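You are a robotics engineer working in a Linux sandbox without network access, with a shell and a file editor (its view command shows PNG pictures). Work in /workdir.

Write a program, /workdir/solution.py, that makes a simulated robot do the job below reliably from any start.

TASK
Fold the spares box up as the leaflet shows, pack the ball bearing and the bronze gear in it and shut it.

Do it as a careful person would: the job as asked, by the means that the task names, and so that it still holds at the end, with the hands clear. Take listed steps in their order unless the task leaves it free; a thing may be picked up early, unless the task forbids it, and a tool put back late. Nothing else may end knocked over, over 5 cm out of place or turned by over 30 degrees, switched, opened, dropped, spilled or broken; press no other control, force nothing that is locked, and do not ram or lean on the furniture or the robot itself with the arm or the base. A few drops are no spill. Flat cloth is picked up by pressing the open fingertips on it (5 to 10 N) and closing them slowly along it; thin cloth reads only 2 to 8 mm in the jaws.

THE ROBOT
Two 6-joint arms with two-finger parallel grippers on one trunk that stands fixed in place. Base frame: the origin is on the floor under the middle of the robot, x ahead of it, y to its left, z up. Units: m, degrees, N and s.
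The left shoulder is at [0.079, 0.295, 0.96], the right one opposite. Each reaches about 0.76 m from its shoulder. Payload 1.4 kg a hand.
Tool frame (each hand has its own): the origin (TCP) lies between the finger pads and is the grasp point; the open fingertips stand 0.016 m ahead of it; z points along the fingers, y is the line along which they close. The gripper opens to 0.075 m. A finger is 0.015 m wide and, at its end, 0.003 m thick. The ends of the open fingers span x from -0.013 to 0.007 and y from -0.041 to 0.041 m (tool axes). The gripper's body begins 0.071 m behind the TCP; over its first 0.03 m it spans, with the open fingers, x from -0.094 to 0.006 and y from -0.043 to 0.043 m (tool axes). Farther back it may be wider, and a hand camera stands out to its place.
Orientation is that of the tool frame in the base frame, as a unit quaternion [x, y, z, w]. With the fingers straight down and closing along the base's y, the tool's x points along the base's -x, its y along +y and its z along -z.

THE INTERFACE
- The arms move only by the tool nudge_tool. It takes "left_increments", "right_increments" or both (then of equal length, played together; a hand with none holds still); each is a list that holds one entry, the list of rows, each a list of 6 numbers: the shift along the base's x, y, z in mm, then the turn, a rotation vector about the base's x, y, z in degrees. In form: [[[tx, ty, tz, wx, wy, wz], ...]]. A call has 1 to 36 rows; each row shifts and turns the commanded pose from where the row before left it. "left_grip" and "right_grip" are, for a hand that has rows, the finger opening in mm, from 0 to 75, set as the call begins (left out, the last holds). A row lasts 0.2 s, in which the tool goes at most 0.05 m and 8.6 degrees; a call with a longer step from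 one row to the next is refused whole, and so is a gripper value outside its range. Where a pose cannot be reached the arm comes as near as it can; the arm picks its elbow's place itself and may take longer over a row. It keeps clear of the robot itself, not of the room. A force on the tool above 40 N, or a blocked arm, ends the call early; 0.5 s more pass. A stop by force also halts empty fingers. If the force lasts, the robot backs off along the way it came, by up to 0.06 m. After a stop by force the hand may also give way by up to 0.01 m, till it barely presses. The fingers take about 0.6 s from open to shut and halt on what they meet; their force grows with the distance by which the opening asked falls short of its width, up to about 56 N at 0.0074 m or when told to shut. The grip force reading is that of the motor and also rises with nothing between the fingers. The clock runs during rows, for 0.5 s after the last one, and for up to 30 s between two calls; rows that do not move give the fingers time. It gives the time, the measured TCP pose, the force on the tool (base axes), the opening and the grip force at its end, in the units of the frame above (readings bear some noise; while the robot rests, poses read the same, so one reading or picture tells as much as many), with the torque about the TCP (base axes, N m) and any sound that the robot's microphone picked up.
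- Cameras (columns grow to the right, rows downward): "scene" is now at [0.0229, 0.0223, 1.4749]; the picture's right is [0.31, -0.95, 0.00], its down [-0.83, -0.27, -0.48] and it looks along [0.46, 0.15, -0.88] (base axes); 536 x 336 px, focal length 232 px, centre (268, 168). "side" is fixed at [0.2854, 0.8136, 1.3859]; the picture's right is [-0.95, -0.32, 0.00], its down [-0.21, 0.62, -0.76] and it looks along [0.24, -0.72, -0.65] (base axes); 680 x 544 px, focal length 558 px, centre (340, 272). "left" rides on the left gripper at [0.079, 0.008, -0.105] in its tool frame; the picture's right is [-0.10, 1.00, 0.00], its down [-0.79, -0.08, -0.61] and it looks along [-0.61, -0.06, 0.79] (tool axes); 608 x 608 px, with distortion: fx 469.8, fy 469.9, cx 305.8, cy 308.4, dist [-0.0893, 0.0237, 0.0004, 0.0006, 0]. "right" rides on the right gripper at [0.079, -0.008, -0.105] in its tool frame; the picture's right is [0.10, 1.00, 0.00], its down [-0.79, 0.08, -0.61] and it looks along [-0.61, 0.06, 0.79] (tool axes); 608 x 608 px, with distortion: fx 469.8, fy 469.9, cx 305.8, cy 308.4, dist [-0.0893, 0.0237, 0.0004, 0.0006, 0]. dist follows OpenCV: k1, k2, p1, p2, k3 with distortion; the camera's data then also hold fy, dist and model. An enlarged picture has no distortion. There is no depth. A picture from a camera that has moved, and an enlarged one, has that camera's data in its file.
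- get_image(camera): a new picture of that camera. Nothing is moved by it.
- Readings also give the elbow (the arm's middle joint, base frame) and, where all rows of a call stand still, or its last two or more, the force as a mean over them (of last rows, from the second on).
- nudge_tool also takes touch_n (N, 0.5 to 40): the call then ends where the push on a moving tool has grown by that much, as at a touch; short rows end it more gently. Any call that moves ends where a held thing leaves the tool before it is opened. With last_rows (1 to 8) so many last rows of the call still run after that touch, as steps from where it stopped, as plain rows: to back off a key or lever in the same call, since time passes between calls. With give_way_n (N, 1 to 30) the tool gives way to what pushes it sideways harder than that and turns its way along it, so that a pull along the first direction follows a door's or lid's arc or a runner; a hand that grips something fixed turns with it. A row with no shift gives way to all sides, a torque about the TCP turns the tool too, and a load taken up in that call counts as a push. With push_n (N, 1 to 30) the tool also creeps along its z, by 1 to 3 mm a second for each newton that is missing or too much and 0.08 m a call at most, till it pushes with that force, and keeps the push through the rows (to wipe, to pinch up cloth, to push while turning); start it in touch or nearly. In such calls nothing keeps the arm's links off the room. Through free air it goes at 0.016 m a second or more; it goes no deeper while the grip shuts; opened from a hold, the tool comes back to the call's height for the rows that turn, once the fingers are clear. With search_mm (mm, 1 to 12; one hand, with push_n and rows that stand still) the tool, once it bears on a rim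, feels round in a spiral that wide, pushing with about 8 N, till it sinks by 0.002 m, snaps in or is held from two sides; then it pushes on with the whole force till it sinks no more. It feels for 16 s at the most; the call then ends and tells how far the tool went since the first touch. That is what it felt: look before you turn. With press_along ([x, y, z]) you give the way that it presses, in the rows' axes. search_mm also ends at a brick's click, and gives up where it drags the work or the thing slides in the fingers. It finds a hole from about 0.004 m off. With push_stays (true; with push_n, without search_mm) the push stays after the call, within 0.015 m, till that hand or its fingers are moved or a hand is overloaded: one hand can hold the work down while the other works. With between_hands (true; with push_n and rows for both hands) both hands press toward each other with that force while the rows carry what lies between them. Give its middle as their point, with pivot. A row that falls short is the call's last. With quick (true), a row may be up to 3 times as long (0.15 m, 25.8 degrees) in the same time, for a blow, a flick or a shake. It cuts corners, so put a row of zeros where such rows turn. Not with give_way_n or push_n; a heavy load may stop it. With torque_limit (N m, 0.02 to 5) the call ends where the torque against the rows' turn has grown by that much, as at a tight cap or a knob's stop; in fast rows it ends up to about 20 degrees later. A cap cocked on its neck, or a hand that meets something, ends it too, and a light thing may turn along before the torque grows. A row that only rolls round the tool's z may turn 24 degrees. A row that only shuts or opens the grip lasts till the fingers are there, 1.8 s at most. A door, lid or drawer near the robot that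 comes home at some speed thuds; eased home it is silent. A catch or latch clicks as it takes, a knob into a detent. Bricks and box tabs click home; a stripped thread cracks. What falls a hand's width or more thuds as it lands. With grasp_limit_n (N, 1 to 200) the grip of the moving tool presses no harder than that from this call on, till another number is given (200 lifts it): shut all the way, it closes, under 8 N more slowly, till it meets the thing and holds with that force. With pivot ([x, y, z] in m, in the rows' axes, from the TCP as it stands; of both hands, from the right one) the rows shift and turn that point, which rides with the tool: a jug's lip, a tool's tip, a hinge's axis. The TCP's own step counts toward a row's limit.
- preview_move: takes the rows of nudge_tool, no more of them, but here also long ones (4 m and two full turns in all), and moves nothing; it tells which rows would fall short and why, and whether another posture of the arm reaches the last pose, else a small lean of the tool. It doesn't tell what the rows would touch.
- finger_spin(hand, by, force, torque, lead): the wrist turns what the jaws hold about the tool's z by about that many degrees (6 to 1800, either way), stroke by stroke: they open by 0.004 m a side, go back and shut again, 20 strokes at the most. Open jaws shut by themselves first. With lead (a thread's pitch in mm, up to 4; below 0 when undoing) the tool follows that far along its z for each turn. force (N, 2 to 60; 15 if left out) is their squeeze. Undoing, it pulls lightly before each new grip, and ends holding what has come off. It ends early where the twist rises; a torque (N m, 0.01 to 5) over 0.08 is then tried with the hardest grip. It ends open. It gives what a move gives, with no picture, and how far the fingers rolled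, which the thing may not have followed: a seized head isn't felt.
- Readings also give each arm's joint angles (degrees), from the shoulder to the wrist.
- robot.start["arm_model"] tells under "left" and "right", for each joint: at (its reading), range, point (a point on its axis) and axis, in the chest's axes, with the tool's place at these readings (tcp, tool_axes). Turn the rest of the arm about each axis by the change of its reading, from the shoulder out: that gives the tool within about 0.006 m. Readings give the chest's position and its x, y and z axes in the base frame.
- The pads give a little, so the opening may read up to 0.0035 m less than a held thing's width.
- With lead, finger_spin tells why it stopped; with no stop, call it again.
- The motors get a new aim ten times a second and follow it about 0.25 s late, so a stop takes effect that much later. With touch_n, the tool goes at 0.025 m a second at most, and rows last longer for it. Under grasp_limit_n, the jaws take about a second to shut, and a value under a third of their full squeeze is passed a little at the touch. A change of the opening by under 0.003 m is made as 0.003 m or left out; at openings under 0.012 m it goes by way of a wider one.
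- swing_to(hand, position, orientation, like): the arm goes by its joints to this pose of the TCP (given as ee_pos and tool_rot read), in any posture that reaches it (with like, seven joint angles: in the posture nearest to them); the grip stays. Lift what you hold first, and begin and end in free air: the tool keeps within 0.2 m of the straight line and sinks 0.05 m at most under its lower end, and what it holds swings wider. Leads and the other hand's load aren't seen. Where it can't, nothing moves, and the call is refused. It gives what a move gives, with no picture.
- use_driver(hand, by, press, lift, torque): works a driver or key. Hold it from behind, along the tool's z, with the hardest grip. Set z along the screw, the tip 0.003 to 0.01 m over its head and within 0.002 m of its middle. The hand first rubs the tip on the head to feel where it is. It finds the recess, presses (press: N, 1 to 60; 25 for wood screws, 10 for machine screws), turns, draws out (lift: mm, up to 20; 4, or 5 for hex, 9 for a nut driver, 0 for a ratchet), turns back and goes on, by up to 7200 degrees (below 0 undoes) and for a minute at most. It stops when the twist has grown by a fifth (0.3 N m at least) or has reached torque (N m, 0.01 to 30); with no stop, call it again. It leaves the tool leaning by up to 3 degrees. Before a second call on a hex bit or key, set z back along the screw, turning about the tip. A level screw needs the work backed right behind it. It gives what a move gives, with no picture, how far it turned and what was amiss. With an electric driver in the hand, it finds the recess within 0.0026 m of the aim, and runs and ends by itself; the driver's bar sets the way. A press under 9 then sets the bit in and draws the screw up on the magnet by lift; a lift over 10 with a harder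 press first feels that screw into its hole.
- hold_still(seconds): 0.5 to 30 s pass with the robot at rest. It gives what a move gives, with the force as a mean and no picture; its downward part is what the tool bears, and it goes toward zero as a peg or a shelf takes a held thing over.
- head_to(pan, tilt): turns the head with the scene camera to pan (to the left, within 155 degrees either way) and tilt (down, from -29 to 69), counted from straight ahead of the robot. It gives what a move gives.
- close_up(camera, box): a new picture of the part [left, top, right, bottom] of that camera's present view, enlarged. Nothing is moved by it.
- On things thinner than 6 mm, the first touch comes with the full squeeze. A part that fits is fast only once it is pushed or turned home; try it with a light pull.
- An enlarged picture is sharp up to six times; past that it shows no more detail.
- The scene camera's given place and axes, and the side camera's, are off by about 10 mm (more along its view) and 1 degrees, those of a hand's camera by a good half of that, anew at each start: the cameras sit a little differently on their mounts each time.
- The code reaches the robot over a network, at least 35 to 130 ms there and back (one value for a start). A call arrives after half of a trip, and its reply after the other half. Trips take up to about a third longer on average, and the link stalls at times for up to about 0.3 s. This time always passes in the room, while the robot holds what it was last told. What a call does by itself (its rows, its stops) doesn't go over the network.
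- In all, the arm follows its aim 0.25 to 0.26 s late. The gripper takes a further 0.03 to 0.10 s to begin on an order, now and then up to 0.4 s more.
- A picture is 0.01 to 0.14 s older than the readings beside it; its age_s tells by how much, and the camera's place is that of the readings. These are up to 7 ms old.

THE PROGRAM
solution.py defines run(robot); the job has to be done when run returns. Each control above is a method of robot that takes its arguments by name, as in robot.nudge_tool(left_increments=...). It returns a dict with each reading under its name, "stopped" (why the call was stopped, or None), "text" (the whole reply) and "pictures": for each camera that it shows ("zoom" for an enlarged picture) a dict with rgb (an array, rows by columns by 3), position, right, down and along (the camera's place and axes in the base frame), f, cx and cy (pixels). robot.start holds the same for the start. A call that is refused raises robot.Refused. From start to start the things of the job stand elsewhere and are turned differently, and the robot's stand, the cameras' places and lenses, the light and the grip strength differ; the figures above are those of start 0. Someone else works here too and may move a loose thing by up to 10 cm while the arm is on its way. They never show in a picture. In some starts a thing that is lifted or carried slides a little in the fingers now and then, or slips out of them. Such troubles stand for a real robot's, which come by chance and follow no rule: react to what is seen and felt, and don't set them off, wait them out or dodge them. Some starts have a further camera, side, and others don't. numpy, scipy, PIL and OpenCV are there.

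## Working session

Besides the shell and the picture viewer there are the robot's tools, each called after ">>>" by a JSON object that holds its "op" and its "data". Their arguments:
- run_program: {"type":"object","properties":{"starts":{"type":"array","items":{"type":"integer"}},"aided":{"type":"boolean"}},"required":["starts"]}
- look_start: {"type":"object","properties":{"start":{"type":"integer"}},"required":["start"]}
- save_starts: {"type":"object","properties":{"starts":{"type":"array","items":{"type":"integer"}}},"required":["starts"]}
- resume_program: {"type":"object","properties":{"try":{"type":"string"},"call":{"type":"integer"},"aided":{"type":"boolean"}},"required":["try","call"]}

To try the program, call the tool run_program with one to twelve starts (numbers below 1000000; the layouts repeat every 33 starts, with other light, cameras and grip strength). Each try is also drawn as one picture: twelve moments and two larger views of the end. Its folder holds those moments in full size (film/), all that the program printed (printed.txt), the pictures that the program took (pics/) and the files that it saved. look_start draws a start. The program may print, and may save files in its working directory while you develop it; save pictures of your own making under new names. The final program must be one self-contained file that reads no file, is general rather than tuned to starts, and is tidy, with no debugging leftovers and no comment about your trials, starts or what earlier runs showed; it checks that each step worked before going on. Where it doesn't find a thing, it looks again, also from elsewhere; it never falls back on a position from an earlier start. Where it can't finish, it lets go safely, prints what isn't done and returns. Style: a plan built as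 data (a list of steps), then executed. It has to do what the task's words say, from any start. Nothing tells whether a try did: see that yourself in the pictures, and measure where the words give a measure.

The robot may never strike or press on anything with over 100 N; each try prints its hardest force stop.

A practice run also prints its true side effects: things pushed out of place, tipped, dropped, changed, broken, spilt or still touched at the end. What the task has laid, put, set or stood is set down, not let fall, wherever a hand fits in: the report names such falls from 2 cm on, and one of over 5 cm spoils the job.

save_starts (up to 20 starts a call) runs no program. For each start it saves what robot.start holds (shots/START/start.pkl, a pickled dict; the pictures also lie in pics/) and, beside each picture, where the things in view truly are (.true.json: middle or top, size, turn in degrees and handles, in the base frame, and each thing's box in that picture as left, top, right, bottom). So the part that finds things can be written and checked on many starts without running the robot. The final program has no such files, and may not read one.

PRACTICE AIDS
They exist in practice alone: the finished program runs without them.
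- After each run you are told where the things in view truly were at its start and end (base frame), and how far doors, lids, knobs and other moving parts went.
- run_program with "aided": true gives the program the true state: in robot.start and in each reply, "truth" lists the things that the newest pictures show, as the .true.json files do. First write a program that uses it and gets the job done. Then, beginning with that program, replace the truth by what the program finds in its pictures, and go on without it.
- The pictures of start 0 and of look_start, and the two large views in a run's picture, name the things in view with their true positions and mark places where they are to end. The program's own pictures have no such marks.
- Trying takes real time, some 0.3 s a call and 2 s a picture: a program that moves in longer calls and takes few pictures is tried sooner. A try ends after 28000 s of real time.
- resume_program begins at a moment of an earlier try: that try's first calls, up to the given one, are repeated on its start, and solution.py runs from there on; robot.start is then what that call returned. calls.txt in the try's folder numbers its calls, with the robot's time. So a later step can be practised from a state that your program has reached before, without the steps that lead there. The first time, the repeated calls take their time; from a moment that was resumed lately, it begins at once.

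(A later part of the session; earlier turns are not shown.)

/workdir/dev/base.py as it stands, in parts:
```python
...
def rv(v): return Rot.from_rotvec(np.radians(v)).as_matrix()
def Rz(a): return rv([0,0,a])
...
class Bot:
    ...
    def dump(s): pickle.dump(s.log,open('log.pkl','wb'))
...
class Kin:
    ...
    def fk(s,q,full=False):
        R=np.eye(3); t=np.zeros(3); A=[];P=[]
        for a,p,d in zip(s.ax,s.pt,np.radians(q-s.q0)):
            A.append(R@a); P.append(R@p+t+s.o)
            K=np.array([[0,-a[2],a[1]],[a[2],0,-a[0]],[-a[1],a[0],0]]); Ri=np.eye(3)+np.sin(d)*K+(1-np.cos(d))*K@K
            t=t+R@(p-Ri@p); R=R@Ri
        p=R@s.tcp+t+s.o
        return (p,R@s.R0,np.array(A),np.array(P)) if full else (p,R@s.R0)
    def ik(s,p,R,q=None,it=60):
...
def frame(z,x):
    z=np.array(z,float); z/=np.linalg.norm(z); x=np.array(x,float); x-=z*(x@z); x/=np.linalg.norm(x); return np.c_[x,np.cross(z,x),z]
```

```bash
cd /workdir; cat > dev/vis0.py <<'E'
HALF=[[(0,-170.2),(24,-170.2)],[(27,-173.2),(57,-173.2)],[(61,-170.2),(71,-170.2),(73.2,-122.5)],[(78,-121.6),(78,-90)],
 [(79.3,-90),(79.3,-130.8),(109.3,-130.8),(119.3,-110.6),(119.3,-74)],[(121.3,-73),(121.3,73)],[(119.3,74),(119.3,104.8),(109.3,124.8),(79.3,124.8)],
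 [(72,127.6),(81.1,130.1),(90.2,137.7),(99.3,150.3),(108.4,168),(108.4,243),(72,256)],[(66,264.5),(55,299),(0,299)],
 [(24,-71.6),(24,-67.2),(60,-67.2),(60,-71.6),(24,-71.6)]]
def samples(step=3.):
    P=[];N=[];I=[];k=0
    for pl in HALF:
        for a,b in zip(pl[:-1],pl[1:]):
            a=np.array(a,float);b=np.array(b,float);L=np.linalg.norm(b-a);d=(b-a)/L
            if L>5:
                for t in np.linspace(2,L-2,max(2,int(L/step))):
                    for m in(1,-1):
                        P.append([(a+d*t)[0]*m,(a+d*t)[1],3]);N.append([d[1]*m,-d[0],0]);I.append((k,t/L,m))
            k+=1
    return np.array(P)/1000,np.array(N,float),np.array(I)
def campose(p): return np.array(p['position']),Rot.from_matrix(np.c_[p['right'],p['down'],p['along']]).as_matrix()
def proj(p,X):
    x=X[...,0]/X[...,2];y=X[...,1]/X[...,2]
    if 'dist' in p and p['dist'] is not None:
        k1,k2,p1,p2,k3=p['dist'];r=np.minimum(x*x+y*y,1.5);g=1+k1*r+k2*r*r
        x,y=x*g+2*p1*x*y+p2*(r+2*x*x),y*g+p1*(r+2*y*y)+2*p2*x*y
    return np.stack([p['cx']+p['f']*x,p['cy']+p.get('fy',p['f'])*y],-1)
def samp(im,uv):
    return cv2.remap(im,(uv[...,0]-OFF).astype('f'),(uv[...,1]-OFF).astype('f'),cv2.INTER_LINEAR,borderMode=cv2.BORDER_CONSTANT,borderValue=np.nan)
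OFF=0.5
def fit_blank(p,R,t,P,N,wins=(40,30,20,12,8,4,3,3)):
    """R,t: box->camera"""
    rgb=cv2.GaussianBlur(p['rgb'].astype('f'),(0,0),0.7); s=rgb.sum(2)+30
    blue=(rgb[...,2]-rgb[...,0]); chroma=blue/s
    R0,t0=R.copy(),t.copy()
    for w in wins:
        X=P@R.T+t; uv=proj(p,X); n=proj(p,X+N@R.T*1e-3)-uv
        T=np.cross([0,0,1.],N); tt=proj(p,X+T@R.T*1e-3)-uv; tt/=np.linalg.norm(tt,axis=1)[:,None]
        n-=tt*(n*tt).sum(1)[:,None]; n/=np.linalg.norm(n,axis=1)[:,None]
        a=np.arange(-w-6,w+6.1,0.5); S=uv[:,None]+a[None,:,None]*n[:,None]
        B=samp(blue,S); C=samp(chroma,S)
        G=B[:,10:-14]-B[:,14:-10]
        ok=(C[:,6:-18]>0.08)&(np.minimum(C[:,18:-6],C[:,24:])<-0.05)
        G=np.where(ok&np.isfinite(G),G,0); j=np.argmax(G*(1-0.3*np.abs(a[12:-12])/w),1); i=np.arange(len(j))
        good=(G[i,j]>12)&(X[:,2]>0.03)&(j>0)&(j<G.shape[1]-1)
        d=a[12:-12][j]
        if w<=4:
            lev=0.5*B[i,np.clip(j+12-7,0,None)]
            Bm=B-lev[:,None]; cr=(Bm[:,:-1]>0)&(Bm[:,1:]<=0); sc=np.where(cr,np.abs(a[None,:-1]-d[:,None]),99); k=sc.argmin(1)
            good&=sc[i,k]<3; d=a[k]+0.5*Bm[i,k]/(Bm[i,k]-Bm[i,k+1]+1e-9)
        if good.sum()<20: return None
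        tgt=(uv+d[:,None]*n)[good]; ng=n[good]; Pg=P[good]
        for it in range(4):
            X=Pg@R.T+t; u0=proj(p,X); r=((tgt-u0)*ng).sum(1)
            Jp=np.stack([((proj(p,X+np.eye(3)[k]*1e-5)-u0)*ng).sum(1)/1e-5 for k in range(3)],1)
            J=np.c_[Jp,np.cross(X-[0,0,0.13],Jp)]
            sg=max(w/5,0.5); wt=1/(1+(r/sg)**2)/sg**2
            H=J.T@(J*wt[:,None]); lam=np.diag([1/0.01**2]*3+[1/0.06**2]*3)*(10 if w>10 else 1)
            dx=np.linalg.solve(H+lam,J.T@(wt*r)); dR=Rot.from_rotvec(dx[3:]).as_matrix()
            R=dR@R; t=dR@(t-[0,0,0.13])+[0,0,0.13]+dx[:3]
    scale=np.linalg.norm(proj(p,X+N[good]@R.T*1e-3)-u0,axis=1)
    return dict(R=R,t=t,good=good,r=r,mm=r/scale,cov=np.linalg.inv(H+lam*0.01),uv=uv,tgt=tgt)
E
cat > an6.py <<'E'
exec(open('dev/base.py').read());exec(open('dev/vis0.py').read())
import sys
P,N,I=samples(); res=[]; seg={}
for run in sys.argv[1:]:
    L=pickle.load(open(f'runs/{run}/log.pkl','rb')); s=int(run.split('start')[1])
    import json,glob
    T={}
    for l in L:
        for t in l['truth']: T[t['name']]=t
    # box pose from all parts
    loc={'spares box':(0,0),'spares box lid':(0,193.2),'spares box inner wall':(0,-150.8),'spares box front wall':(0,-99.1),'spares box back wall':(0,99.2),'spares box lid flap':(0,282.5),'spares box left side':(-99.2,0),'spares box right side':(99.2,0),'spares box wall top':(0,-125.1),'spares box left back ear':(-99,98.7),'spares box right back ear':(99,98.7),'spares box left front ear':(-99,-101.7),'spares box right front ear':(99,-101.7),'spares box left lid wing':(-89,196.2),'spares box right lid wing':(89,196.2)}
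    A=np.array([complex(*loc[k]) for k in loc if k in T])/1000; B=np.array([complex(*T[k]['centre'][:2]) for k in loc if k in T])
    yaw=np.angle(((B-B.mean())*np.conj(A-A.mean())).sum()); c=B.mean()-A.mean()*np.exp(1j*yaw); c=np.array([c.real,c.imag,0.74]); Rb=Rz(np.degrees(yaw))
    for n,l in enumerate(L):
        p=l['pic']; cp,cR=campose(p); h=l['cam']
        f=fit_blank(p,cR.T@Rb,cR.T@(c-cp),P,N)
        if f is None: continue
        inl=(np.abs(f['r'])<1).sum(); sd=np.sqrt(np.diag(f['cov']))
        if inl<100 or inl<0.8*len(f['r']): print(run,n,'bad',inl,len(f['r'])); continue
        Rt=Rb@f['R'].T; pt=c-Rt@f['t']
        st=l['state']; tp=np.array(st[h+'_ee_pos']); tR=Rot.from_quat(st[h+'_tool_rot']).as_matrix()
        tipc=cR.T@(tp-cp)
        if n%4==0: print(run,n,h,inl,'rms %.2f'%np.std(f['r'][np.abs(f['r'])<1.5]),'dtip',np.round((pt+Rt@tipc-tp)*1e3,1),'drot',np.round(np.degrees(Rot.from_matrix(Rt@cR.T).as_rotvec()),1),'sd',np.round(sd[:3]*1e3,2),np.round(np.degrees(sd[3:]),2))
        res.append(dict(run=run,h=h,n=n,st=st,cp=cp,cR=cR,pt=pt,Rt=Rt,cov=f['cov']))
        for i,m in zip(I[f['good']],f['mm']): seg.setdefault(int(i[0]),[]).append((i[1],m))
pickle.dump(res,open('calib.pkl','wb'))
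segs=[(a,b) for pl in HALF for a,b in zip(pl[:-1],pl[1:])]
for k in sorted(seg):
    a=np.array(seg[k]); print(segs[k],len(a),np.round([np.median(a[m,1]) if m.any() else 9 for m in(a[:,0]<.3,abs(a[:,0]-.5)<.2,a[:,0]>.7)],2))
E
python3 an6.py 006_start3 006_start13
```

```text
006_start3 0 left 151 rms 0.27 dtip [ 0.5  0.1 -8.4] drot [ 2.4 -0.4 -1.1] sd [0.6  0.39 0.36] [0.07 0.13 0.05]
006_start3 4 left 236 rms 0.50 dtip [ 4.6  3.7 -9.3] drot [ 3.1 -3.2 -0.8] sd [0.12 0.13 0.06] [0.04 0.04 0.02]
006_start3 8 left 225 rms 0.20 dtip [ 5.9  0.5 -3.1] drot [ 2.7 -2.6 -1.4] sd [0.13 0.18 0.17] [0.05 0.03 0.02]
006_start3 12 left 149 rms 0.51 dtip [ 4.  -5.2 -5.9] drot [ 2.2 -2.9 -0.7] sd [0.27 0.23 0.14] [0.11 0.11 0.04]
006_start3 13 bad 155 194
006_start3 16 left 120 rms 0.39 dtip [ 5.4 -1.3 -8. ] drot [ 3.2 -2.8  0.1] sd [0.13 0.26 0.42] [0.14 0.07 0.05]
006_start3 17 bad 138 188
006_start3 20 left 173 rms 0.20 dtip [ 4.9  0.4 -5.6] drot [ 2.6 -2.4 -1.9] sd [0.3  0.21 0.2 ] [0.08 0.06 0.04]
006_start3 24 right 208 rms 0.24 dtip [-2.4 -5.4  5.3] drot [-0.5 -0.5 -3.1] sd [0.3  0.19 0.21] [0.05 0.08 0.03]
006_start3 27 bad 193 251
006_start3 28 right 166 rms 0.39 dtip [-3.  -3.6  2. ] drot [-0.8 -1.8 -2.6] sd [0.37 0.45 0.63] [0.18 0.06 0.03]
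006_start3 29 bad 87 121
006_start3 32 right 142 rms 0.47 dtip [-1.8 -6.   1. ] drot [-1.1 -1.3 -3. ] sd [0.17 0.12 0.14] [0.05 0.05 0.03]
006_start3 36 right 145 rms 0.44 dtip [-2.4  0.1  5.2] drot [ 0.1 -3.1 -2.3] sd [0.16 0.23 0.19] [0.09 0.06 0.04]
006_start3 40 right 197 rms 0.30 dtip [ 0.9 -2.6  3.4] drot [-1.  -1.4 -3.5] sd [0.11 0.11 0.08] [0.04 0.04 0.02]
006_start3 44 right 107 rms 0.36 dtip [-0.9 -5.5  1.8] drot [-1.3 -1.4 -3. ] sd [0.21 0.25 0.36] [0.17 0.07 0.04]
006_start13 0 bad 64 64
006_start13 4 left 262 rms 0.38 dtip [-6.4 10.1 -8.1] drot [ 2.9 -0.8  0.3] sd [0.14 0.12 0.07] [0.04 0.04 0.02]
006_start13 8 left 169 rms 0.46 dtip [-4.8  9.9 -3. ] drot [ 2.3 -0.8 -0.3] sd [0.11 0.16 0.13] [0.06 0.04 0.04]
006_start13 12 left 194 rms 0.25 dtip [ 7.  11.1 -7. ] drot [ 1.7 -1.   0.4] sd [0.23 0.14 0.11] [0.04 0.06 0.03]
006_start13 14 bad 124 157
006_start13 16 bad 91 91
006_start13 20 left 209 rms 0.43 dtip [11.2  5.9 -1.3] drot [ 0.4 -0.8 -0.2] sd [0.16 0.08 0.07] [0.04 0.06 0.03]
006_start13 23 bad 68 68
006_start13 24 right 163 rms 0.29 dtip [-6.2 -4.   1.4] drot [-2.4 -0.6  2.3] sd [0.21 0.28 0.16] [0.1  0.06 0.02]
006_start13 27 bad 95 97
006_start13 28 right 167 rms 0.27 dtip [-6.9 -1.1  3.9] drot [-2.  -0.   3.1] sd [0.15 0.16 0.26] [0.06 0.05 0.02]
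006_start13 32 right 139 rms 0.28 dtip [-4.1 -0.9  7. ] drot [-0.8 -0.9  2.6] sd [0.1  0.11 0.13] [0.04 0.04 0.03]
006_start13 36 right 208 rms 0.21 dtip [-4.6  3.6  3.7] drot [-2.   1.1  2.7] sd [0.14 0.19 0.2 ] [0.05 0.03 0.03]
006_start13 40 right 177 rms 0.45 dtip [-4.1  0.8  3.9] drot [-1.4 -0.2  3.1] sd [0.1  0.12 0.09] [0.05 0.04 0.02]
006_start13 44 right 161 rms 0.39 dtip [-5.5 -3.5  3.7] drot [-2.  -0.7  2.6] sd [0.11 0.23 0.18] [0.08 0.05 0.03]
((0, -170.2), (24, -170.2)) 388 [ 0.01 -0.03  0.01]
((27, -173.2), (57, -173.2)) 426 [-0.01  0.04 -0.  ]
((61, -170.2), (71, -170.2)) 126 [ 0.02 -0.   -0.  ]
((71, -170.2), (73.2, -122.5)) 940 [-0.31  0.05  0.21]
((78, -121.6), (78, -90)) 97 [-0.05 -0.02 -0.1 ]
((79.3, -90), (79.3, -130.8)) 285 [-0.61 -0.63 -0.81]
((79.3, -130.8), (109.3, -130.8)) 668 [0.02 0.03 0.01]
((109.3, -130.8), (119.3, -110.6)) 428 [0.19 0.21 0.19]
((119.3, -110.6), (119.3, -74)) 902 [ 0.   -0.01 -0.09]
((121.3, -73), (121.3, 73)) 4505 [-0.05 -0.01 -0.11]
((119.3, 74), (119.3, 104.8)) 737 [-0.13 -0.02 -0.05]
((119.3, 104.8), (109.3, 124.8)) 435 [0.09 0.07 0.06]
((109.3, 124.8), (79.3, 124.8)) 668 [0.13 0.08 0.2 ]
((72, 127.6), (81.1, 130.1)) 177 [ 0.17  0.01 -0.1 ]
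((81.1, 130.1), (90.2, 137.7)) 194 [-0.37  0.   -0.24]
((90.2, 137.7), (99.3, 150.3)) 299 [-0.31 -0.   -0.18]
((99.3, 150.3), (108.4, 168)) 280 [-0.03  0.03 -0.01]
((108.4, 168), (108.4, 243)) 1018 [ 0.05  0.   -0.06]
((108.4, 243), (72, 256)) 387 [-0.34 -0.08  0.14]
((66, 264.5), (55, 299)) 334 [0.09 0.13 0.01]
((55, 299), (0, 299)) 349 [-0.    0.07 -0.13]
((24, -67.2), (60, -67.2)) 1385 [-0.29 -0.32 -0.33]
((60, -71.6), (24, -71.6)) 1337 [-0.3  -0.31 -0.3 ]
```

```bash
cd /workdir; cat > an7.py <<'E'
exec(open('dev/base.py').read())
from scipy.optimize import least_squares
res=pickle.load(open('calib.pkl','rb'))
np.set_printoptions(precision=2)
def gtorque(k,q):
    p,R,A,P=k.fk(q,True)
    coms=[(1,1.3,(P[1]+P[2])/2),(2,1.0,(P[2]+P[3])/2),(3,0.45,P[4]*0.5+P[3]*0.5),(4,0.4,P[5]),(5,0.7,p+R@[-0.035,0,-0.085])]
    return np.array([sum(np.cross(c-P[j],[0,0,-9.81*m])@A[j] for i,m,c in coms if i>=j) for j in range(6)])
for run in sorted({r['run'] for r in res}):
  st0=pickle.load(open(f"shots/{run.split('start')[1]}/start.pkl",'rb'))
  for h in('left','right'):
    k=Kin(st0,h); D=[r for r in res if r['run']==run and r['h']==h]
    for r in D:
        st=r['st']; r['tp']=np.array(st[h+'_ee_pos']); r['tR']=Rot.from_quat(st[h+'_tool_rot']).as_matrix()
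        r['q']=np.array(st[h+'_joint angles'])[Kin.J]; r['g']=gtorque(k,r['q'])
        r['tipc']=r['cR'].T@(r['tp']-r['cp']); _,_,r['A'],r['P']=k.fk(r['q'],True)
        r['e']=np.r_[(r['pt']+r['Rt']@r['tipc']-r['tp'])*1e3,np.degrees(Rot.from_matrix(r['Rt']@r['cR'].T).as_rotvec())]
        r['J']=np.vstack([np.cross(r['A'],r['tp']-r['P']).T*1e3*np.pi/180,r['A'].T])
        r['F']=np.r_[st[h+'_wrist_force'],st[h+'_ft_torque']]; r['tau']=np.vstack([np.cross(r['A'],r['tp']-r['P']).T,r['A'].T]).T@r['F']
    for name in('const','grav','grav+base','grav+fric','grav+sign'):
        A=[];B=[]
        for r in D:
            T=np.zeros((6,6)); T[:3,:3]=r['tR']; T[3:,3:]=r['tR']
            cols=[r['J'],T]; pri=[2]*6+[6]*3+[.7]*3
            if 'grav' in name: cols.append((r['J']*r['g'])[:,1:]); pri+=[.3,.3,1,1,1]
            if 'base' in name:
                Tb=np.eye(6); Tb[:3,3:]=np.cross(np.eye(3),r['tp']-r['P'][0]).T*1e3*np.pi/180; cols.append(Tb); pri+=[4]*3+[1]*3
            if 'fric' in name: cols.append(r['J']*r['tau']); pri+=[1]*6
            if 'sign' in name: cols.append((r['J']*np.tanh(r['g']/0.03))[:,3:]); pri+=[1]*3
            A.append(np.hstack(cols)); B.append(r['e'])
        W=np.array([1/.6]*3+[1/.15]*3); A=np.array(A);B=np.array(B)
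        Aw=(A*W[None,:,None]).reshape(-1,A.shape[2]); x=np.linalg.solve(Aw.T@Aw+np.diag(1/np.array(pri)**2),Aw.T@(B*W).ravel())
        e=B-A@x
        print(run,h,name.ljust(10),len(D),'rms',np.sqrt((e**2).mean(0)),'x',x)
E
python3 an7.py
```

```text
006_start13 left const      20 rms [1.3  1.63 1.02 0.29 0.26 0.26] x [ 0.24  0.51 -0.17  0.36  1.63  0.28  1.56  9.18  1.57 -0.44 -0.9   0.06]
006_start13 left grav       20 rms [0.98 1.48 0.96 0.21 0.24 0.26] x [ 0.21  0.61 -1.45  0.56  1.64  0.21  1.56  8.89  3.46 -0.4  -0.92  0.02 -0.02  0.22  0.99  0.34  0.96]
006_start13 left grav+base  20 rms [0.83 1.18 0.68 0.16 0.22 0.21] x [ 0.12  0.4  -0.21  0.67  0.76  0.2   1.55  9.2   3.34 -0.35 -0.94 -0.01  0.03  0.16  0.95  1.14  0.91  3.86 -2.11 -3.77  0.07 -1.64 -0.03]
006_start13 left grav+fric  20 rms [0.79 1.3  0.88 0.22 0.22 0.27] x [ 0.24  0.86 -1.79  0.54  1.63  0.18  1.87  8.93  2.97 -0.39 -0.88 -0.01 -0.04  0.28  0.86  0.35  0.68  0.29  0.11  0.01 -0.13  0.98 -0.1 ]
006_start13 left grav+sign  20 rms [1.   1.48 0.96 0.22 0.22 0.25] x [ 0.22  0.63 -1.49  0.66  1.63  0.22  1.53  8.93  3.58 -0.4  -0.95  0.02 -0.02  0.22  1.09 -0.06  0.05 -0.03  0.08  0.24]
006_start13 right const      21 rms [1.28 1.41 0.84 0.22 0.25 0.2 ] x [ 0.05  0.89 -1.18  1.51  1.14 -2.53  5.15  4.4  -6.96 -0.25 -0.09 -0.46]
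006_start13 right grav       21 rms [1.17 1.26 0.85 0.18 0.21 0.2 ] x [ 0.06  0.98 -0.4   1.67  1.15 -2.53  5.39  4.23 -4.92 -0.3  -0.09 -0.45 -0.02 -0.21  0.99  0.46  0.45]
006_start13 right grav+base  21 rms [0.84 1.   0.73 0.14 0.19 0.2 ] x [ 0.06 -0.12  1.36  1.23  0.65 -2.48  5.46  3.72 -5.44 -0.35 -0.09 -0.4   0.04 -0.21  0.79  1.18  0.34  4.26  3.47 -2.48  0.09 -0.92  0.02]
006_start13 right grav+fric  21 rms [1.03 1.22 0.77 0.15 0.19 0.18] x [ 0.07  0.83 -2.06  1.78  1.13 -2.55  5.5   4.04 -4.75 -0.29 -0.09 -0.44 -0.    0.1   0.93  0.54  0.29 -0.    0.07 -0.17 -0.02 -0.38 -0.52]
006_start13 right grav+sign  21 rms [1.19 1.24 0.84 0.17 0.19 0.18] x [ 0.07  1.07 -0.59  1.63  1.13 -2.48  5.34  4.01 -4.81 -0.26 -0.1  -0.44 -0.03 -0.18  0.7   0.4  -0.05  0.2   0.01  0.18]
006_start3 left const      21 rms [1.29 1.35 0.88 0.36 0.27 0.23] x [ 1.27 -0.52  1.14 -1.57  3.4  -0.1  -4.46 -1.55  4.37  0.03 -0.61 -0.12]
006_start3 left grav       21 rms [1.13 1.22 0.79 0.33 0.27 0.23] x [ 1.24 -0.55 -0.66 -1.44  3.41 -0.13 -4.28 -1.88  5.86  0.07 -0.51 -0.12 -0.02  0.36  0.38  0.99  0.32]
006_start3 left grav+base  21 rms [0.59 0.96 0.67 0.12 0.2  0.22] x [ 0.59 -0.51  0.62 -0.84  3.28 -0.49 -4.29 -1.37  4.84  0.09 -0.48 -0.01  0.08  0.06  0.71  1.2   0.22 -0.04 -4.64 -5.23 -0.43 -1.38 -0.15]
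006_start3 left grav+fric  21 rms [0.96 1.15 0.74 0.33 0.27 0.22] x [ 1.22 -0.7  -0.53 -1.46  3.41 -0.15 -4.32 -2.    5.75  0.06 -0.51 -0.13 -0.    0.34  0.31  1.01  0.27  0.31  0.06 -0.16  0.13  0.37 -0.4 ]
006_start3 left grav+sign  21 rms [1.14 1.22 0.77 0.3  0.27 0.23] x [ 1.25 -0.57 -0.6  -1.4   3.42 -0.11 -4.31 -1.83  5.93  0.08 -0.53 -0.11 -0.01  0.35  0.37 -0.13  0.02  0.01  0.22  0.08]
006_start3 right const      20 rms [1.04 0.9  1.   0.19 0.22 0.38] x [ 0.6  -0.77  1.8  -1.13  2.42  2.77  0.71 -1.92 -5.74 -0.34 -0.13  0.33]
006_start3 right grav       20 rms [1.02 0.92 0.95 0.17 0.2  0.37] x [ 0.6  -0.41  1.27 -1.08  2.39  2.78  0.81 -2.01 -4.57 -0.33 -0.1   0.33 -0.04  0.09  0.23  0.66  1.52]
006_start3 right grav+base  20 rms [0.95 0.75 0.65 0.11 0.18 0.3 ] x [ 0.38  0.04  0.82 -0.72  1.15  2.86  0.48 -2.45 -4.37 -0.32 -0.02  0.37 -0.02  0.09  0.31  0.91  0.8  -0.43  0.04 -1.98 -0.4  -1.43  0.09]
006_start3 right grav+fric  20 rms [0.96 0.89 0.71 0.15 0.18 0.36] x [ 0.6  -0.02  0.69 -1.1   2.39  2.79  0.84 -2.01 -5.77 -0.36 -0.13  0.34 -0.06  0.19  0.1   0.54  1.22  0.15 -0.12 -0.02  0.03 -0.76 -0.87]
006_start3 right grav+sign  20 rms [1.03 0.86 0.96 0.16 0.19 0.34] x [ 0.6  -0.37  1.07 -1.2   2.35  2.86  0.75 -2.06 -4.35 -0.32 -0.11  0.35 -0.05  0.13  0.06  0.44  0.06  0.24  0.05  0.53]
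```

```bash
cd /workdir; cat > an8.py <<'E'
exec(open('dev/base.py').read())
import re
np.set_printoptions(precision=2)
for s in(3,13):
  st0=pickle.load(open(f"shots/{s}/start.pkl",'rb'))
  for h in('left','right'):
    k=Kin(st0,h); prev=None; rows=[]
    for l in open(f'runs/006_start{s}/printed.txt'):
        if not l.startswith(' '+h): continue
        g=[np.array([float(x) for x in re.split('[ ,]+',a.strip())]) for a in re.findall(r'\[([^\]]*)\]',l)]
        q=g[4][Kin.J]; p,R=k.fk(q)
        if np.abs(g[2]).max()>10: break
        qc,_=k.ik(p-g[1]/1e3,rv(-g[2])@R,q)
        if prev is not None: rows.append(np.r_[qc-prev,q-qc])
        prev=qc
    rows=np.array(rows)
    for j in range(6):
        a=rows[rows[:,j]>3,6+j]; b=rows[rows[:,j]<-3,6+j]
        print(s,h,j,'pos: %.2f+-%.2f  neg: %.2f+-%.2f'%(a.mean(),a.std(),b.mean(),b.std()),end=' | ' if j%2==0 else '\n')
E
python3 an8.py; ls -la runs/006_start3 | head; head -5 runs/006_start3/calls.txt | cut -c1-300
```

```text
3 left 0 pos: -0.15+-0.28  neg: 0.35+-0.15 | 3 left 1 pos: -1.29+-0.37  neg: 1.58+-0.32
3 left 2 pos: -0.94+-0.18  neg: 0.83+-0.50 | 3 left 3 pos: -0.32+-0.46  neg: 0.95+-0.20
3 left 4 pos: -0.85+-0.15  neg: 0.76+-0.46 | 3 left 5 pos: -0.76+-0.13  neg: 0.81+-0.27
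3 right 0 pos: -0.24+-0.14  neg: 0.52+-0.17 | 3 right 1 pos: 0.32+-1.06  neg: 1.97+-1.04
3 right 2 pos: -0.92+-1.14  neg: -1.44+-1.80 | 3 right 3 pos: 0.06+-0.85  neg: 1.31+-0.46
3 right 4 pos: -0.85+-0.27  neg: 1.18+-0.20 | 3 right 5 pos: -1.02+-0.14  neg: 0.87+-0.12
13 left 0 pos: -0.25+-0.20  neg: 0.42+-0.14 | 13 left 1 pos: -0.95+-0.46  neg: 1.79+-0.24
13 left 2 pos: -0.85+-0.24  neg: 0.11+-0.94 | 13 left 3 pos: -0.29+-0.59  neg: 1.01+-0.39
13 left 4 pos: -0.91+-0.19  neg: 0.64+-0.53 | 13 left 5 pos: -0.79+-0.13  neg: 0.98+-0.28
13 right 0 pos: -0.33+-0.22  neg: 0.15+-0.14 | 13 right 1 pos: -0.95+-0.31  neg: 1.46+-0.98
13 right 2 pos: -0.67+-1.07  neg: -0.41+-1.02 | 13 right 3 pos: -0.08+-0.64  neg: 0.90+-0.59
13 right 4 pos: -0.87+-0.21  neg: 0.94+-0.17 | 13 right 5 pos: -1.06+-0.18  neg: 0.69+-0.16
total 51664
drwxr-xr-x 4 agent agent     4096 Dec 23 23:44 .
drwxr-xr-x 8 agent agent     4096 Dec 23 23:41 ..
-rw-r--r-- 1 agent agent     1935 Jan  1  1970 calls.txt
drwxr-xr-x 2 agent agent     4096 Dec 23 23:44 film
-rw-r--r-- 1 agent agent  1493747 Jan  1  1970 film.png
-rw-r--r-- 1 agent agent 51364794 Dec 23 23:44 log.pkl
drwxr-xr-x 2 agent agent     4096 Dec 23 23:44 pics
-rw-r--r-- 1 agent agent     6672 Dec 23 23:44 printed.txt
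-rw-r--r-- 1 agent agent     4931 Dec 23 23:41 solution.py
1 1.4 s nudge_tool
2 3.6 s nudge_tool
3 3.7 s get_image
4 6.9 s nudge_tool
5 7.0 s get_image
```

```bash
cd /workdir; cat > an9.py <<'E'
exec(open('dev/base.py').read())
import re
np.set_printoptions(precision=2)
for s in(3,13):
  st0=pickle.load(open(f"shots/{s}/start.pkl",'rb')); L=pickle.load(open(f'runs/006_start{s}/log.pkl','rb'))
  for h in('left','right'):
    k=Kin(st0,h); rows=[]; S=[l['state'] for l in L if l['cam']==h][1:]
    for l,st in zip([l for l in open(f'runs/006_start{s}/printed.txt') if l.startswith(' '+h)],S):
        g=[np.array([float(x) for x in re.split('[ ,]+',a.strip())]) for a in re.findall(r'\[([^\]]*)\]',l)]
        q=g[4][Kin.J]; p,R,A,P=k.fk(q,True)
        if np.abs(g[2]).max()>10: break
        qc,_=k.ik(p-g[1]/1e3,rv(-g[2])@R,q)
        tau=np.vstack([np.cross(A,p-P).T,A.T]).T@np.r_[st[h+'_wrist_force'],st[h+'_ft_torque']]
        rows.append(np.r_[np.radians(q-qc),tau])
    rows=np.array(rows)
    print(s,h,[ '%.0f (r %.2f) off %.2f'%(np.polyfit(rows[:,j],rows[:,6+j],1)[0],np.corrcoef(rows[:,j],rows[:,6+j])[0,1],np.polyfit(rows[:,j],rows[:,6+j],1)[1]) for j in range(6)])
E
python3 an9.py
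cat > an10.py <<'E'
exec(open('dev/base.py').read());exec(open('dev/vis0.py').read())
L=pickle.load(open(f'runs/006_start3/log.pkl','rb'))
o=[]
for h in('left','right'):
    S=[l for l in L if l['cam']==h]
    for sub in (S[:18],S[19:]):
        im=np.max([l['pic']['rgb'] for l in sub],0)
        l=sub[1]; p=l['pic']; cp,cR=campose(p); st=l['state']; tp=np.array(st[h+'_ee_pos']); tR=Rot.from_quat(st[h+'_tool_rot']).as_matrix()
        print(h,tR.T@(cp-tp),tR.T@cR)
        for sg in(-1,1):
            g=st[h+'_finger_gap']/2
            if g<.01 and sg==1: continue
            uv=proj(p,(tp+tR@[0.0065,sg*g,0.016]-cp)@cR); u,v=uv.astype(int)
            c=cv2.resize(im[v-30:v+50,u-40:u+40],None,fx=5,fy=5,interpolation=cv2.INTER_CUBIC); c=(255*(c/255.)**.7).astype(np.uint8)
            cv2.circle(c,(200,150),3,(255,0,0)); o.append(c)
cv2.imwrite('pics/m.png',np.vstack([np.hstack(o[:3]),np.hstack(o[3:])])[:,:,::-1])
E
python3 an10.py
```

```text
3 left ['15 (r 0.32) off -0.01', '-4 (r -0.32) off 0.01', '35 (r 0.90) off 0.01', '-37 (r -0.85) off 0.25', '-1 (r -0.12) off -0.02', '1 (r 0.21) off -0.01']
3 right ['19 (r 0.38) off -0.05', '-16 (r -0.63) off 0.32', '17 (r 0.44) off 0.08', '-26 (r -0.53) off 0.11', '-1 (r -0.11) off 0.01', '-1 (r -0.19) off 0.01']
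13 left ['16 (r 0.43) off -0.10', '-4 (r -0.28) off 0.12', '36 (r 0.71) off 0.28', '-24 (r -0.52) off 0.21', '1 (r 0.22) off 0.03', '2 (r 0.31) off -0.01']
13 right ['26 (r 0.42) off 0.15', '-8 (r -0.52) off 0.39', '32 (r 0.72) off 0.47', '-10 (r -0.19) off 0.17', '-0 (r -0.02) off -0.02', '-1 (r -0.14) off -0.03']
left [ 0.0788  0.0079 -0.1046] [[-0.0958 -0.788  -0.6081]
 [ 0.9954 -0.0771 -0.057 ]
 [-0.002  -0.6108  0.7918]]
left [ 0.0787  0.0071 -0.1049] [[-0.0951 -0.7867 -0.61  ]
 [ 0.9955 -0.0764 -0.0565]
 [-0.0022 -0.6126  0.7904]]
right [ 0.0785 -0.0083 -0.104 ] [[ 0.0974 -0.7877 -0.6083]
 [ 0.9952  0.0773  0.0594]
 [ 0.0002 -0.6112  0.7915]]
right [ 0.0785 -0.0072 -0.1037] [[ 0.0985 -0.7878 -0.608 ]
 [ 0.9951  0.0775  0.0608]
 [-0.0007 -0.611   0.7916]]
```

View /workdir/pics/m.png

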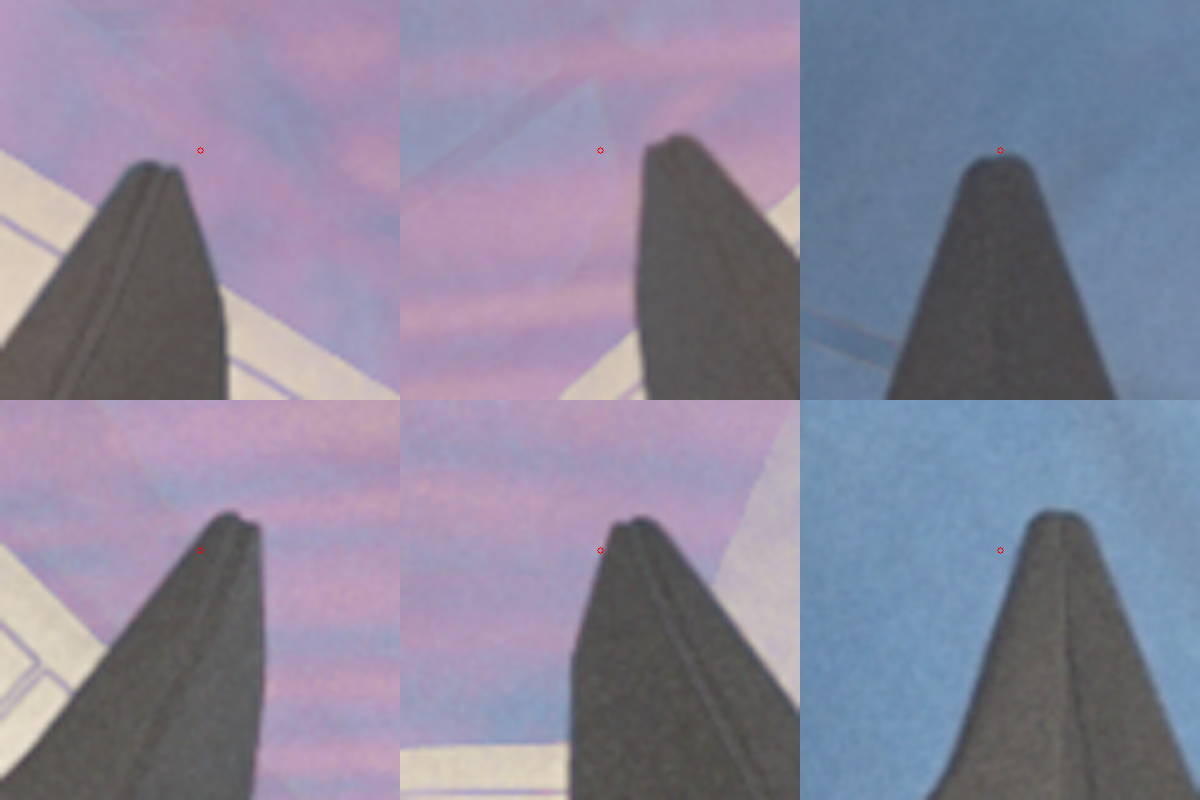

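```bash
cd /workdir; df -h . | tail -1; rm -f runs/006*/pics/*; cat > an11.py <<'E'
exec(open('dev/base.py').read());exec(open('dev/vis0.py').read())
for h in('left','right'):
    A=[]
    for s in range(20):
        d=pickle.load(open(f'shots/{s}/start.pkl','rb')); k=Kin(d,h); cp,cR=campose(d['pictures'][h])
        A.append(np.r_[k.R0.T@(cp-d[h+'_ee_pos']),np.degrees(Rot.from_matrix(k.R0.T@cR).as_rotvec()),(k.tcp+k.o-d[h+'_ee_pos'])])
    np.set_printoptions(precision=5); print(np.mean(A,0),'\n',np.std(A,0))
E
python3 an11.py
cat > dev/a_head.py <<'E'
import numpy as np
import cv2
from scipy.optimize import least_squares
from scipy.spatial.transform import Rotation

# Lengths are in mm and angles in degrees. The world frame is the base frame with z = 0 on the table.
TABLE = 740.0
EX, EY, EZ = np.eye(3)
HANDS = ("left", "right")


class Failed(Exception):
    """A step could not be done."""


def vec(*v):
    return np.array(v, float)


def unit(v):
    return np.asarray(v, float) / np.linalg.norm(v)


def rot(v):
    """Rotation matrix of a rotation vector."""
    return cv2.Rodrigues(np.radians(np.asarray(v, float)))[0]


def rotvec(R):
    return np.degrees(Rotation.from_matrix(R).as_rotvec())


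def rot_z(a):
    return rot([0, 0, a])


def sind(a):
    return np.sin(np.radians(a))


def cosd(a):
    return np.cos(np.radians(a))


def wrap(a):
    return (a + 180) % 360 - 180


def to_world(p):
    return np.asarray(p, float) * 1000 - TABLE * EZ


def cross(a, b):
    return a[..., [1, 2, 0]] * b[..., [2, 0, 1]] - a[..., [2, 0, 1]] * b[..., [1, 2, 0]]


E
cat > dev/b_arm.py <<'E'
# ---------------------------------------------------------------- arms

JOINTS = [0, 1, 3, 4, 5, 6]
TIP = vec(0, 0, 16)                    # middle of the fingertips, in the tool frame
STIFFNESS = vec(80, 80, 80, 10, 10, 10) * np.pi / 180 * 1000     # N mm per degree
LAG = vec(0.3, 1.3, 0.85, 0.65, 0.85, 0.9)                       # half width of the friction band
SAG = vec(0.05, 0.25, -0.1, 0.35, 0, 0)
# Error model: joint offsets, joint flex under weight, shift and tilt of the shoulder, shift and tilt of the camera.
ERROR_MEAN = np.r_[[0] * 6, 0, 0, 0.1, 0.6, 1.0, 0.5, 0, 0, 0, 0, -1.2, 0, [0] * 6]
ERROR_SIGMA = np.r_[1, 1, 1, 1.5, 2, 2, 0.01, 0.1, 0.2, 0.4, 0.4, 0.5, 12, 12, 6, 0.4, 0.4, 1.5, 5, 5, 5, 0.7, 0.7, 0.7]


class Arm:
    """Kinematics of one arm, the errors of its readings, and the state of its command."""

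    def __init__(self, start, side):
        model = start["arm_model"][side]
        chest = to_world(start["chest position"])
        self.side = side
        self.q0 = np.array(model["at"])[JOINTS]
        self.limits = np.array(model["range"])[JOINTS]
        self.points = np.array(model["point"])[JOINTS] * 1000 + chest
        self.axes = np.array([unit(a) for a in np.array(model["axis"])[JOINTS]])
        self.R0 = Rotation.from_matrix(np.array(model["tool_axes"]).T).as_matrix()
        self.tip0 = np.array(model["tcp"]) * 1000 + chest + self.R0 @ TIP
        view = View(start["pictures"][side])
        self.camera = self.R0.T @ (view.p - to_world(start[side + "_ee_pos"])) - TIP, self.R0.T @ view.R
        self.error = ERROR_MEAN.copy()
        self.sightings = []
        self.tips_seen = None
        self.lag = np.array([-LAG - SAG, LAG - SAG])
        self.q = self.q0.copy()
        self.read(start)
        self.command = self.q.copy()
        self.wanted = self.q.copy()
        self.offset = np.zeros(6)
        self.travel = np.zeros(6)
        self.goal = None

    def read(self, reply):
        R = Rotation.from_quat(reply[self.side + "_tool_rot"]).as_matrix()
        guess = np.array(reply[self.side + "_joint angles"])[JOINTS]
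        self.q = self.invert(self.chain, to_world(reply[self.side + "_ee_pos"]) + R @ TIP, R, guess)[0]
        self.gap = reply[self.side + "_finger_gap"] * 1000
        self.force = np.array(reply[self.side + "_wrist_force"])

    def chain(self, q):
        """Fingertip place, tool axes, joint axes and joint places for the joint angles q."""
        R, t = np.eye(3), np.zeros(3)
        axes, points = np.empty((6, 3)), np.empty((6, 3))
        for i in range(6):
            axes[i], points[i] = R @ self.axes[i], R @ self.points[i] + t
            R = R @ rot(self.axes[i] * (q[i] - self.q0[i]))
            t = points[i] - R @ self.points[i]
        return R @ self.tip0 + t, R @ self.R0, axes, points

    def weight_torque(self, q):
        p, R, axes, points = self.chain(q)
        masses = vec(0, 1.3, 1.0, 0.45, 0.4, 0.7)
        centres = (points + np.vstack([points[1:], p])) / 2
        centres[4:] = points[5], p + R @ [-35, 0, -100]
        moment = np.cumsum((masses[:, None] * centres)[::-1], 0)[::-1] - np.cumsum(masses[::-1])[::-1, None] * points
        return (cross(moment, -0.00981 * EZ) * axes).sum(1)

    def true_chain(self, q, error=None, torque=None):
        """As chain, but where the arm truly is when it reads q."""
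        e = self.error if error is None else error
        torque = self.weight_torque(q) if torque is None else torque
        p, R, axes, points = self.chain(q + e[:6] + e[6:12] * torque)
        tilt, foot = rot(e[15:18]), self.points[0]
        return (tilt @ (p - foot) + foot + e[12:15], tilt @ R, axes @ tilt.T,
                (points - foot) @ tilt.T + foot + e[12:15])

    def pose(self):
        return self.true_chain(self.q)[:2]

    def invert(self, chain, p, R, q):
        q = np.array(q, float)
        for _ in range(40):
            pq, Rq, axes, points = chain(q)
            miss = np.r_[p - pq, 200 * np.radians(rotvec(R @ Rq.T))]
            if np.linalg.norm(miss) < 0.03:
                break
            J = np.vstack([cross(axes, pq - points).T, 200 * axes.T])
            step = np.degrees(np.linalg.solve(J.T @ J + 20 * np.eye(6), J.T @ miss))
            q = np.clip(q + step * min(1, 25 / np.abs(step).max()), *self.limits.T)
        return q, np.linalg.norm(miss)

    def solve(self, p, R, q=None):
        """Joint readings at which the hand truly has this pose, and the margin to the joints' limits."""
        q, miss = self.invert(self.true_chain, p, R, self.q if q is None else q)
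        margin = min(np.min(np.minimum(q - self.limits[:, 0], self.limits[:, 1] - q)), q[2] - 22)
        return q, margin if miss < 0.5 else -miss

    def mount(self, error=None):
        e = self.error if error is None else error
        return self.camera[0] + e[18:21], rot(e[21:24]) @ self.camera[1]

    def camera_pose(self, q, error=None, torque=None):
        p, R = self.true_chain(q, error, torque)[:2]
        offset, turn = self.mount(error)
        return p + R @ offset, R @ turn

    def joints_of(self, view):
        """The joint readings that belong to a picture of this arm's camera."""
        R = view.R @ self.camera[1].T
        return self.invert(self.chain, view.p - R @ self.camera[0], R, self.q)[0]

    def calibrate(self):
        """Fit the error model to the camera poses and fingertips seen so far."""
        torques = [self.weight_torque(q) for q, *_ in self.sightings]
        lever = self.camera[1].T @ -self.camera[0]

        def misses(e):
            out = [(e - ERROR_MEAN) / ERROR_SIGMA]
            for (q, p, R, weight), torque in zip(self.sightings, torques):
                pc, Rc = self.camera_pose(q, e, torque)
                out.append(weight @ np.r_[R.T @ (pc + Rc @ lever - p) - lever, rotvec(R.T @ Rc)])
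            if self.tips_seen is not None:
                view, corners, pixels = self.tips_seen
                offset, turn = self.mount(e)
                out.append((view.pixels((corners - offset) @ turn) - pixels).ravel() / 0.6)
            return np.concatenate(out)

        self.error = least_squares(misses, self.error, x_scale=ERROR_SIGMA, loss="soft_l1", f_scale=2.5, max_nfev=8).x

    def aim(self, q, force):
        """The command that brings the joints to q through their friction and presses with force."""
        step = q - self.wanted
        edge = np.where(step > 0, self.lag[1], self.lag[0])
        self.offset += (edge - self.offset) * (1 - np.exp(-np.abs(step) / 0.1))
        self.travel = np.where(step * self.travel >= 0, self.travel + step, step)
        self.wanted = q
        p, _, axes, points = self.chain(q)
        return q + self.offset + cross(axes, p - points) @ force / STIFFNESS

    def learn_lag(self):
        """After a free move: note how far each joint stayed behind its command."""
        self.offset = self.command - self.q
        moved = self.travel + self.q - self.wanted
        for j in range(6):
            if abs(moved[j]) > 0.15:
                way = int(moved[j] > 0)
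                change = self.offset[j] - self.lag[way, j]
                self.lag[way, j] += change
                self.lag[1 - way, j] += 0.5 * change if abs(moved[j]) > 3 else 0
        self.wanted = self.q.copy()
        self.travel = np.zeros(6)

    def row_to(self, command):
        (p0, R0), (p1, R1) = self.chain(self.command)[:2], self.chain(command)[:2]
        self.command = command
        return np.r_[p1 - R1 @ TIP - p0 + R0 @ TIP, rotvec(R1 @ R0.T)]


E
cat > dev/c_view.py <<'E'
# ---------------------------------------------------------------- pictures

class View:
    """A picture with its camera: place p and axes R (right, down, along) in the world."""

    def __init__(self, picture):
        self.rgb = np.asarray(picture["rgb"])
        self.p = to_world(picture["position"])
        self.R = Rotation.from_matrix(np.c_[picture["right"], picture["down"], picture["along"]]).as_matrix()
        self.f = vec(picture["f"], picture.get("fy") or picture["f"])
        self.centre = vec(picture["cx"], picture["cy"])
        self.dist = np.array(picture["dist"] if picture.get("dist") is not None else [0] * 5, float)
        self.smooth = cv2.GaussianBlur(self.rgb.astype(np.float32), (0, 0), 0.7)

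    def pixels(self, X):
        """Pixels of points in the camera's frame."""
        depth = np.maximum(X[..., 2], 1)
        x, y = X[..., 0] / depth, X[..., 1] / depth
        k1, k2, p1, p2, _ = self.dist
        r = np.minimum(x * x + y * y, 1.5)
        g = 1 + k1 * r + k2 * r * r
        x, y = x * g + 2 * p1 * x * y + p2 * (r + 2 * x * x), y * g + p1 * (r + 2 * y * y) + 2 * p2 * x * y
        return np.stack([x, y], -1) * self.f + self.centre

    def project(self, P):
        return self.pixels((P - self.p) @ self.R)

    def sample(self, uv, image=None):
        """Colours at these pixels; NaN outside the picture."""
        uv = np.clip(uv - 0.5, -50, 5000).astype(np.float32)
        return cv2.remap(self.smooth if image is None else image, uv[..., 0], uv[..., 1], cv2.INTER_LINEAR,
                         borderMode=cv2.BORDER_CONSTANT, borderValue=(np.nan,) * 4)


def blueness(rgb):
    return (rgb[..., 2] - rgb[..., 0]) / (rgb.sum(-1) + 30)


# Outline of the flat blank's right half in the box's frame: x to the right side, y toward the lid.
CARD = 3.0
OUTLINE = [[(0, -170.2), (24, -170.2)], [(27, -173.2), (57, -173.2)], [(61, -170.2), (70.6, -170.2), (73.5, -122.5)],
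           [(79.9, -90), (79.9, -130.8), (109.5, -130.8), (119.3, -111), (119.3, -74)], [(121.3, -73), (121.3, 73)],
           [(119.3, 74), (119.3, 104.9), (109.3, 124.9), (79.9, 124.9)],
           [(72, 127.6), (81.1, 130.1), (90.1, 137.8), (99.2, 150.4), (108.4, 168), (108.4, 242.7), (72, 256.2)],
           [(66, 264.5), (55.1, 299), (0, 299)]]


def outline_points(step=3.0):
    """Points on the top face's outline, and the direction of the outline at each."""
    points, ways = [], []
    for line in OUTLINE:
        for a, b in zip(np.array(line[:-1]), np.array(line[1:])):
            length, way = np.linalg.norm(b - a), unit(b - a)
            for t in np.linspace(2, length - 2, max(2, int(length / step))):
                x, y = a + t * way
                points += [(x, y, CARD), (-x, y, CARD)]
                ways += [(way[0], way[1], 0), (way[0], -way[1], 0)]
    return np.array(points), np.array(ways)


def find_edges(view, X, ways, reach):
    """Card-to-table edges near the outline points X (camera frame): pixels, normals, which were found."""
    uv = view.pixels(X)
    along = view.pixels(X + ways) - uv
    normal = np.c_[-along[:, 1], along[:, 0]] / (np.linalg.norm(along, axis=1)[:, None] + 1e-9)
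    steps = np.arange(-reach - 6, reach + 6.1, 0.5)
    rgb = view.sample(uv[:, None] + steps[None, :, None] * normal[:, None])
    blue, tint = rgb[..., 2] - rgb[..., 0], blueness(rgb)
    plausible = (tint[:, 6:-18] > 0.08) & (np.minimum(tint[:, 18:-6], tint[:, 24:]) < -0.04)
    drop = np.where(plausible, np.nan_to_num(blue[:, 10:-14] - blue[:, 14:-10]), 0)
    best = np.argmax(drop * (1 - 0.3 * np.abs(steps[12:-12]) / reach), 1)
    rows = np.arange(len(best))
    found = (drop[rows, best] > 10) & (X[:, 2] > 30) & (best > 0) & (best < drop.shape[1] - 1)
    shift = steps[12:-12][best]
    if reach <= 4:
        level = np.nan_to_num(blue - 0.5 * blue[rows, best + 5][:, None])
        away = np.where((level[:, :-1] > 0) & (level[:, 1:] <= 0), np.abs(steps[:-1] - shift[:, None]), 99)
        k = away.argmin(1)
        found &= away[rows, k] < 3
        shift = steps[k] + 0.5 * level[rows, k] / (level[rows, k] - level[rows, k + 1] + 1e-9)
    return uv + shift[:, None] * normal, normal, found


def locate_camera(view, points, ways, about, reaches=(40, 30, 20, 12, 8, 4, 3, 3)):
    """Move the view's camera till the outline (world frame) lies on the edges. Gives the fit's covariance or None."""
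    for reach in reaches:
        target, normal, found = find_edges(view, (points - view.p) @ view.R, ways @ view.R, reach)
        if found.sum() < 40:
            return None
        target, normal = target[found], normal[found]
        sigma = max(reach / 5, 0.5)
        for _ in range(4):
            X = (points[found] - view.p) @ view.R
            uv = view.pixels(X)
            miss = ((target - uv) * normal).sum(1)
            slope = np.stack([((view.pixels(X + 0.01 * e) - uv) * normal).sum(1) * 100 for e in np.eye(3)], 1)
            J = -np.c_[slope, np.radians(cross(X - about, slope))]
            weight = 1 / (sigma ** 2 + miss ** 2)
            H = J.T @ (J * weight[:, None]) + np.diag([1 / 10 ** 2] * 3 + [1 / 3 ** 2] * 3) * (10 if reach > 10 else 1)
            step = np.linalg.solve(H, J.T @ (weight * miss))
            pivot = view.p + view.R @ (about + step[:3])
            view.R = view.R @ rot(step[3:])
            view.p = pivot - view.R @ about
    close = np.abs(miss) < 1.2
    return np.linalg.inv(H) if close.sum() >= 60 and close.mean() > 0.7 else None


def find_fingertips(views, expected):
    """The two fingertips' ends in pictures of one hand camera: what stays dark while the background changes."""
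    bright = np.max([v.smooth.max(2) for v in views], 0)
    tips = []
    for u, v in expected.astype(int):
        patch = cv2.resize(bright[v - 50:v + 70, u - 55:u + 55], None, fx=4, fy=4, interpolation=cv2.INTER_LINEAR)
        finger, ground = np.percentile(patch[-120:], 12), np.percentile(patch[:80], 30)
        count, labels, stats, _ = cv2.connectedComponentsWithStats((patch < (finger + ground) / 2).astype(np.uint8))
        if count < 2:
            return None
        blob = labels == 1 + np.argmax(stats[1:, cv2.CC_STAT_AREA])
        top = np.flatnonzero(blob.sum(1) >= 6)[0]
        columns = np.flatnonzero(blob[min(top + 16, len(blob) - 1)])
        if top == 0 or not 25 < len(columns) < 70:
            return None
        tips.append((u - 55 + (columns.mean() + 0.5) / 4, v - 50 + top / 4))
    return np.array(tips)


E
cat > an12.py <<'E'
import pickle
for f in 'a_head','b_arm','c_view': exec(open(f'dev/{f}.py').read())
np.set_printoptions(precision=2,suppress=True,linewidth=200)
for h in HANDS:
    A=[]
    for s in range(20):
        d=pickle.load(open(f'shots/{s}/start.pkl','rb')); a=Arm(d,h); v=View(d['pictures'][h])
        C=np.array([[6,-38.8,0],[6,38.8,0]]); off,turn=a.mount()
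        ex=v.pixels((C-off)@turn); px=find_fingertips([v],ex)
        if px is None: continue
        r=least_squares(lambda t:(v.pixels((C+t-off)@turn)-px).ravel(),np.zeros(3)); A.append(np.r_[r.x,np.abs(r.fun).max()])
    A=np.array(A); print(len(A),np.median(A,0),A.mean(0),A.std(0))
E
python3 an12.py
```

```text
/dev/vda        252G  1.7G   80G   3% /
[  0.07902   0.00776  -0.1047  -28.43976 -31.35521  91.78658  -0.00002   0.0001   -0.00001] 
 [0.00038 0.00041 0.00015 0.04029 0.05041 0.04916 0.00015 0.00014 0.00016]
[  0.07877  -0.00758  -0.10361 -30.56532 -27.71016  81.11749   0.00006   0.00006  -0.00002] 
 [0.00104 0.00108 0.0002  0.0432  0.05123 0.04877 0.00012 0.00016 0.00017]
20 [ 2.45  1.11 -5.9   0.62] [ 2.48  0.3  -5.58  1.76] [4.79 3.92 6.01 2.89]
13 [ 1.83  1.76 -1.5   1.06] [ 0.21  1.19 -0.12  1.41] [5.18 3.92 6.77 1.47]
```

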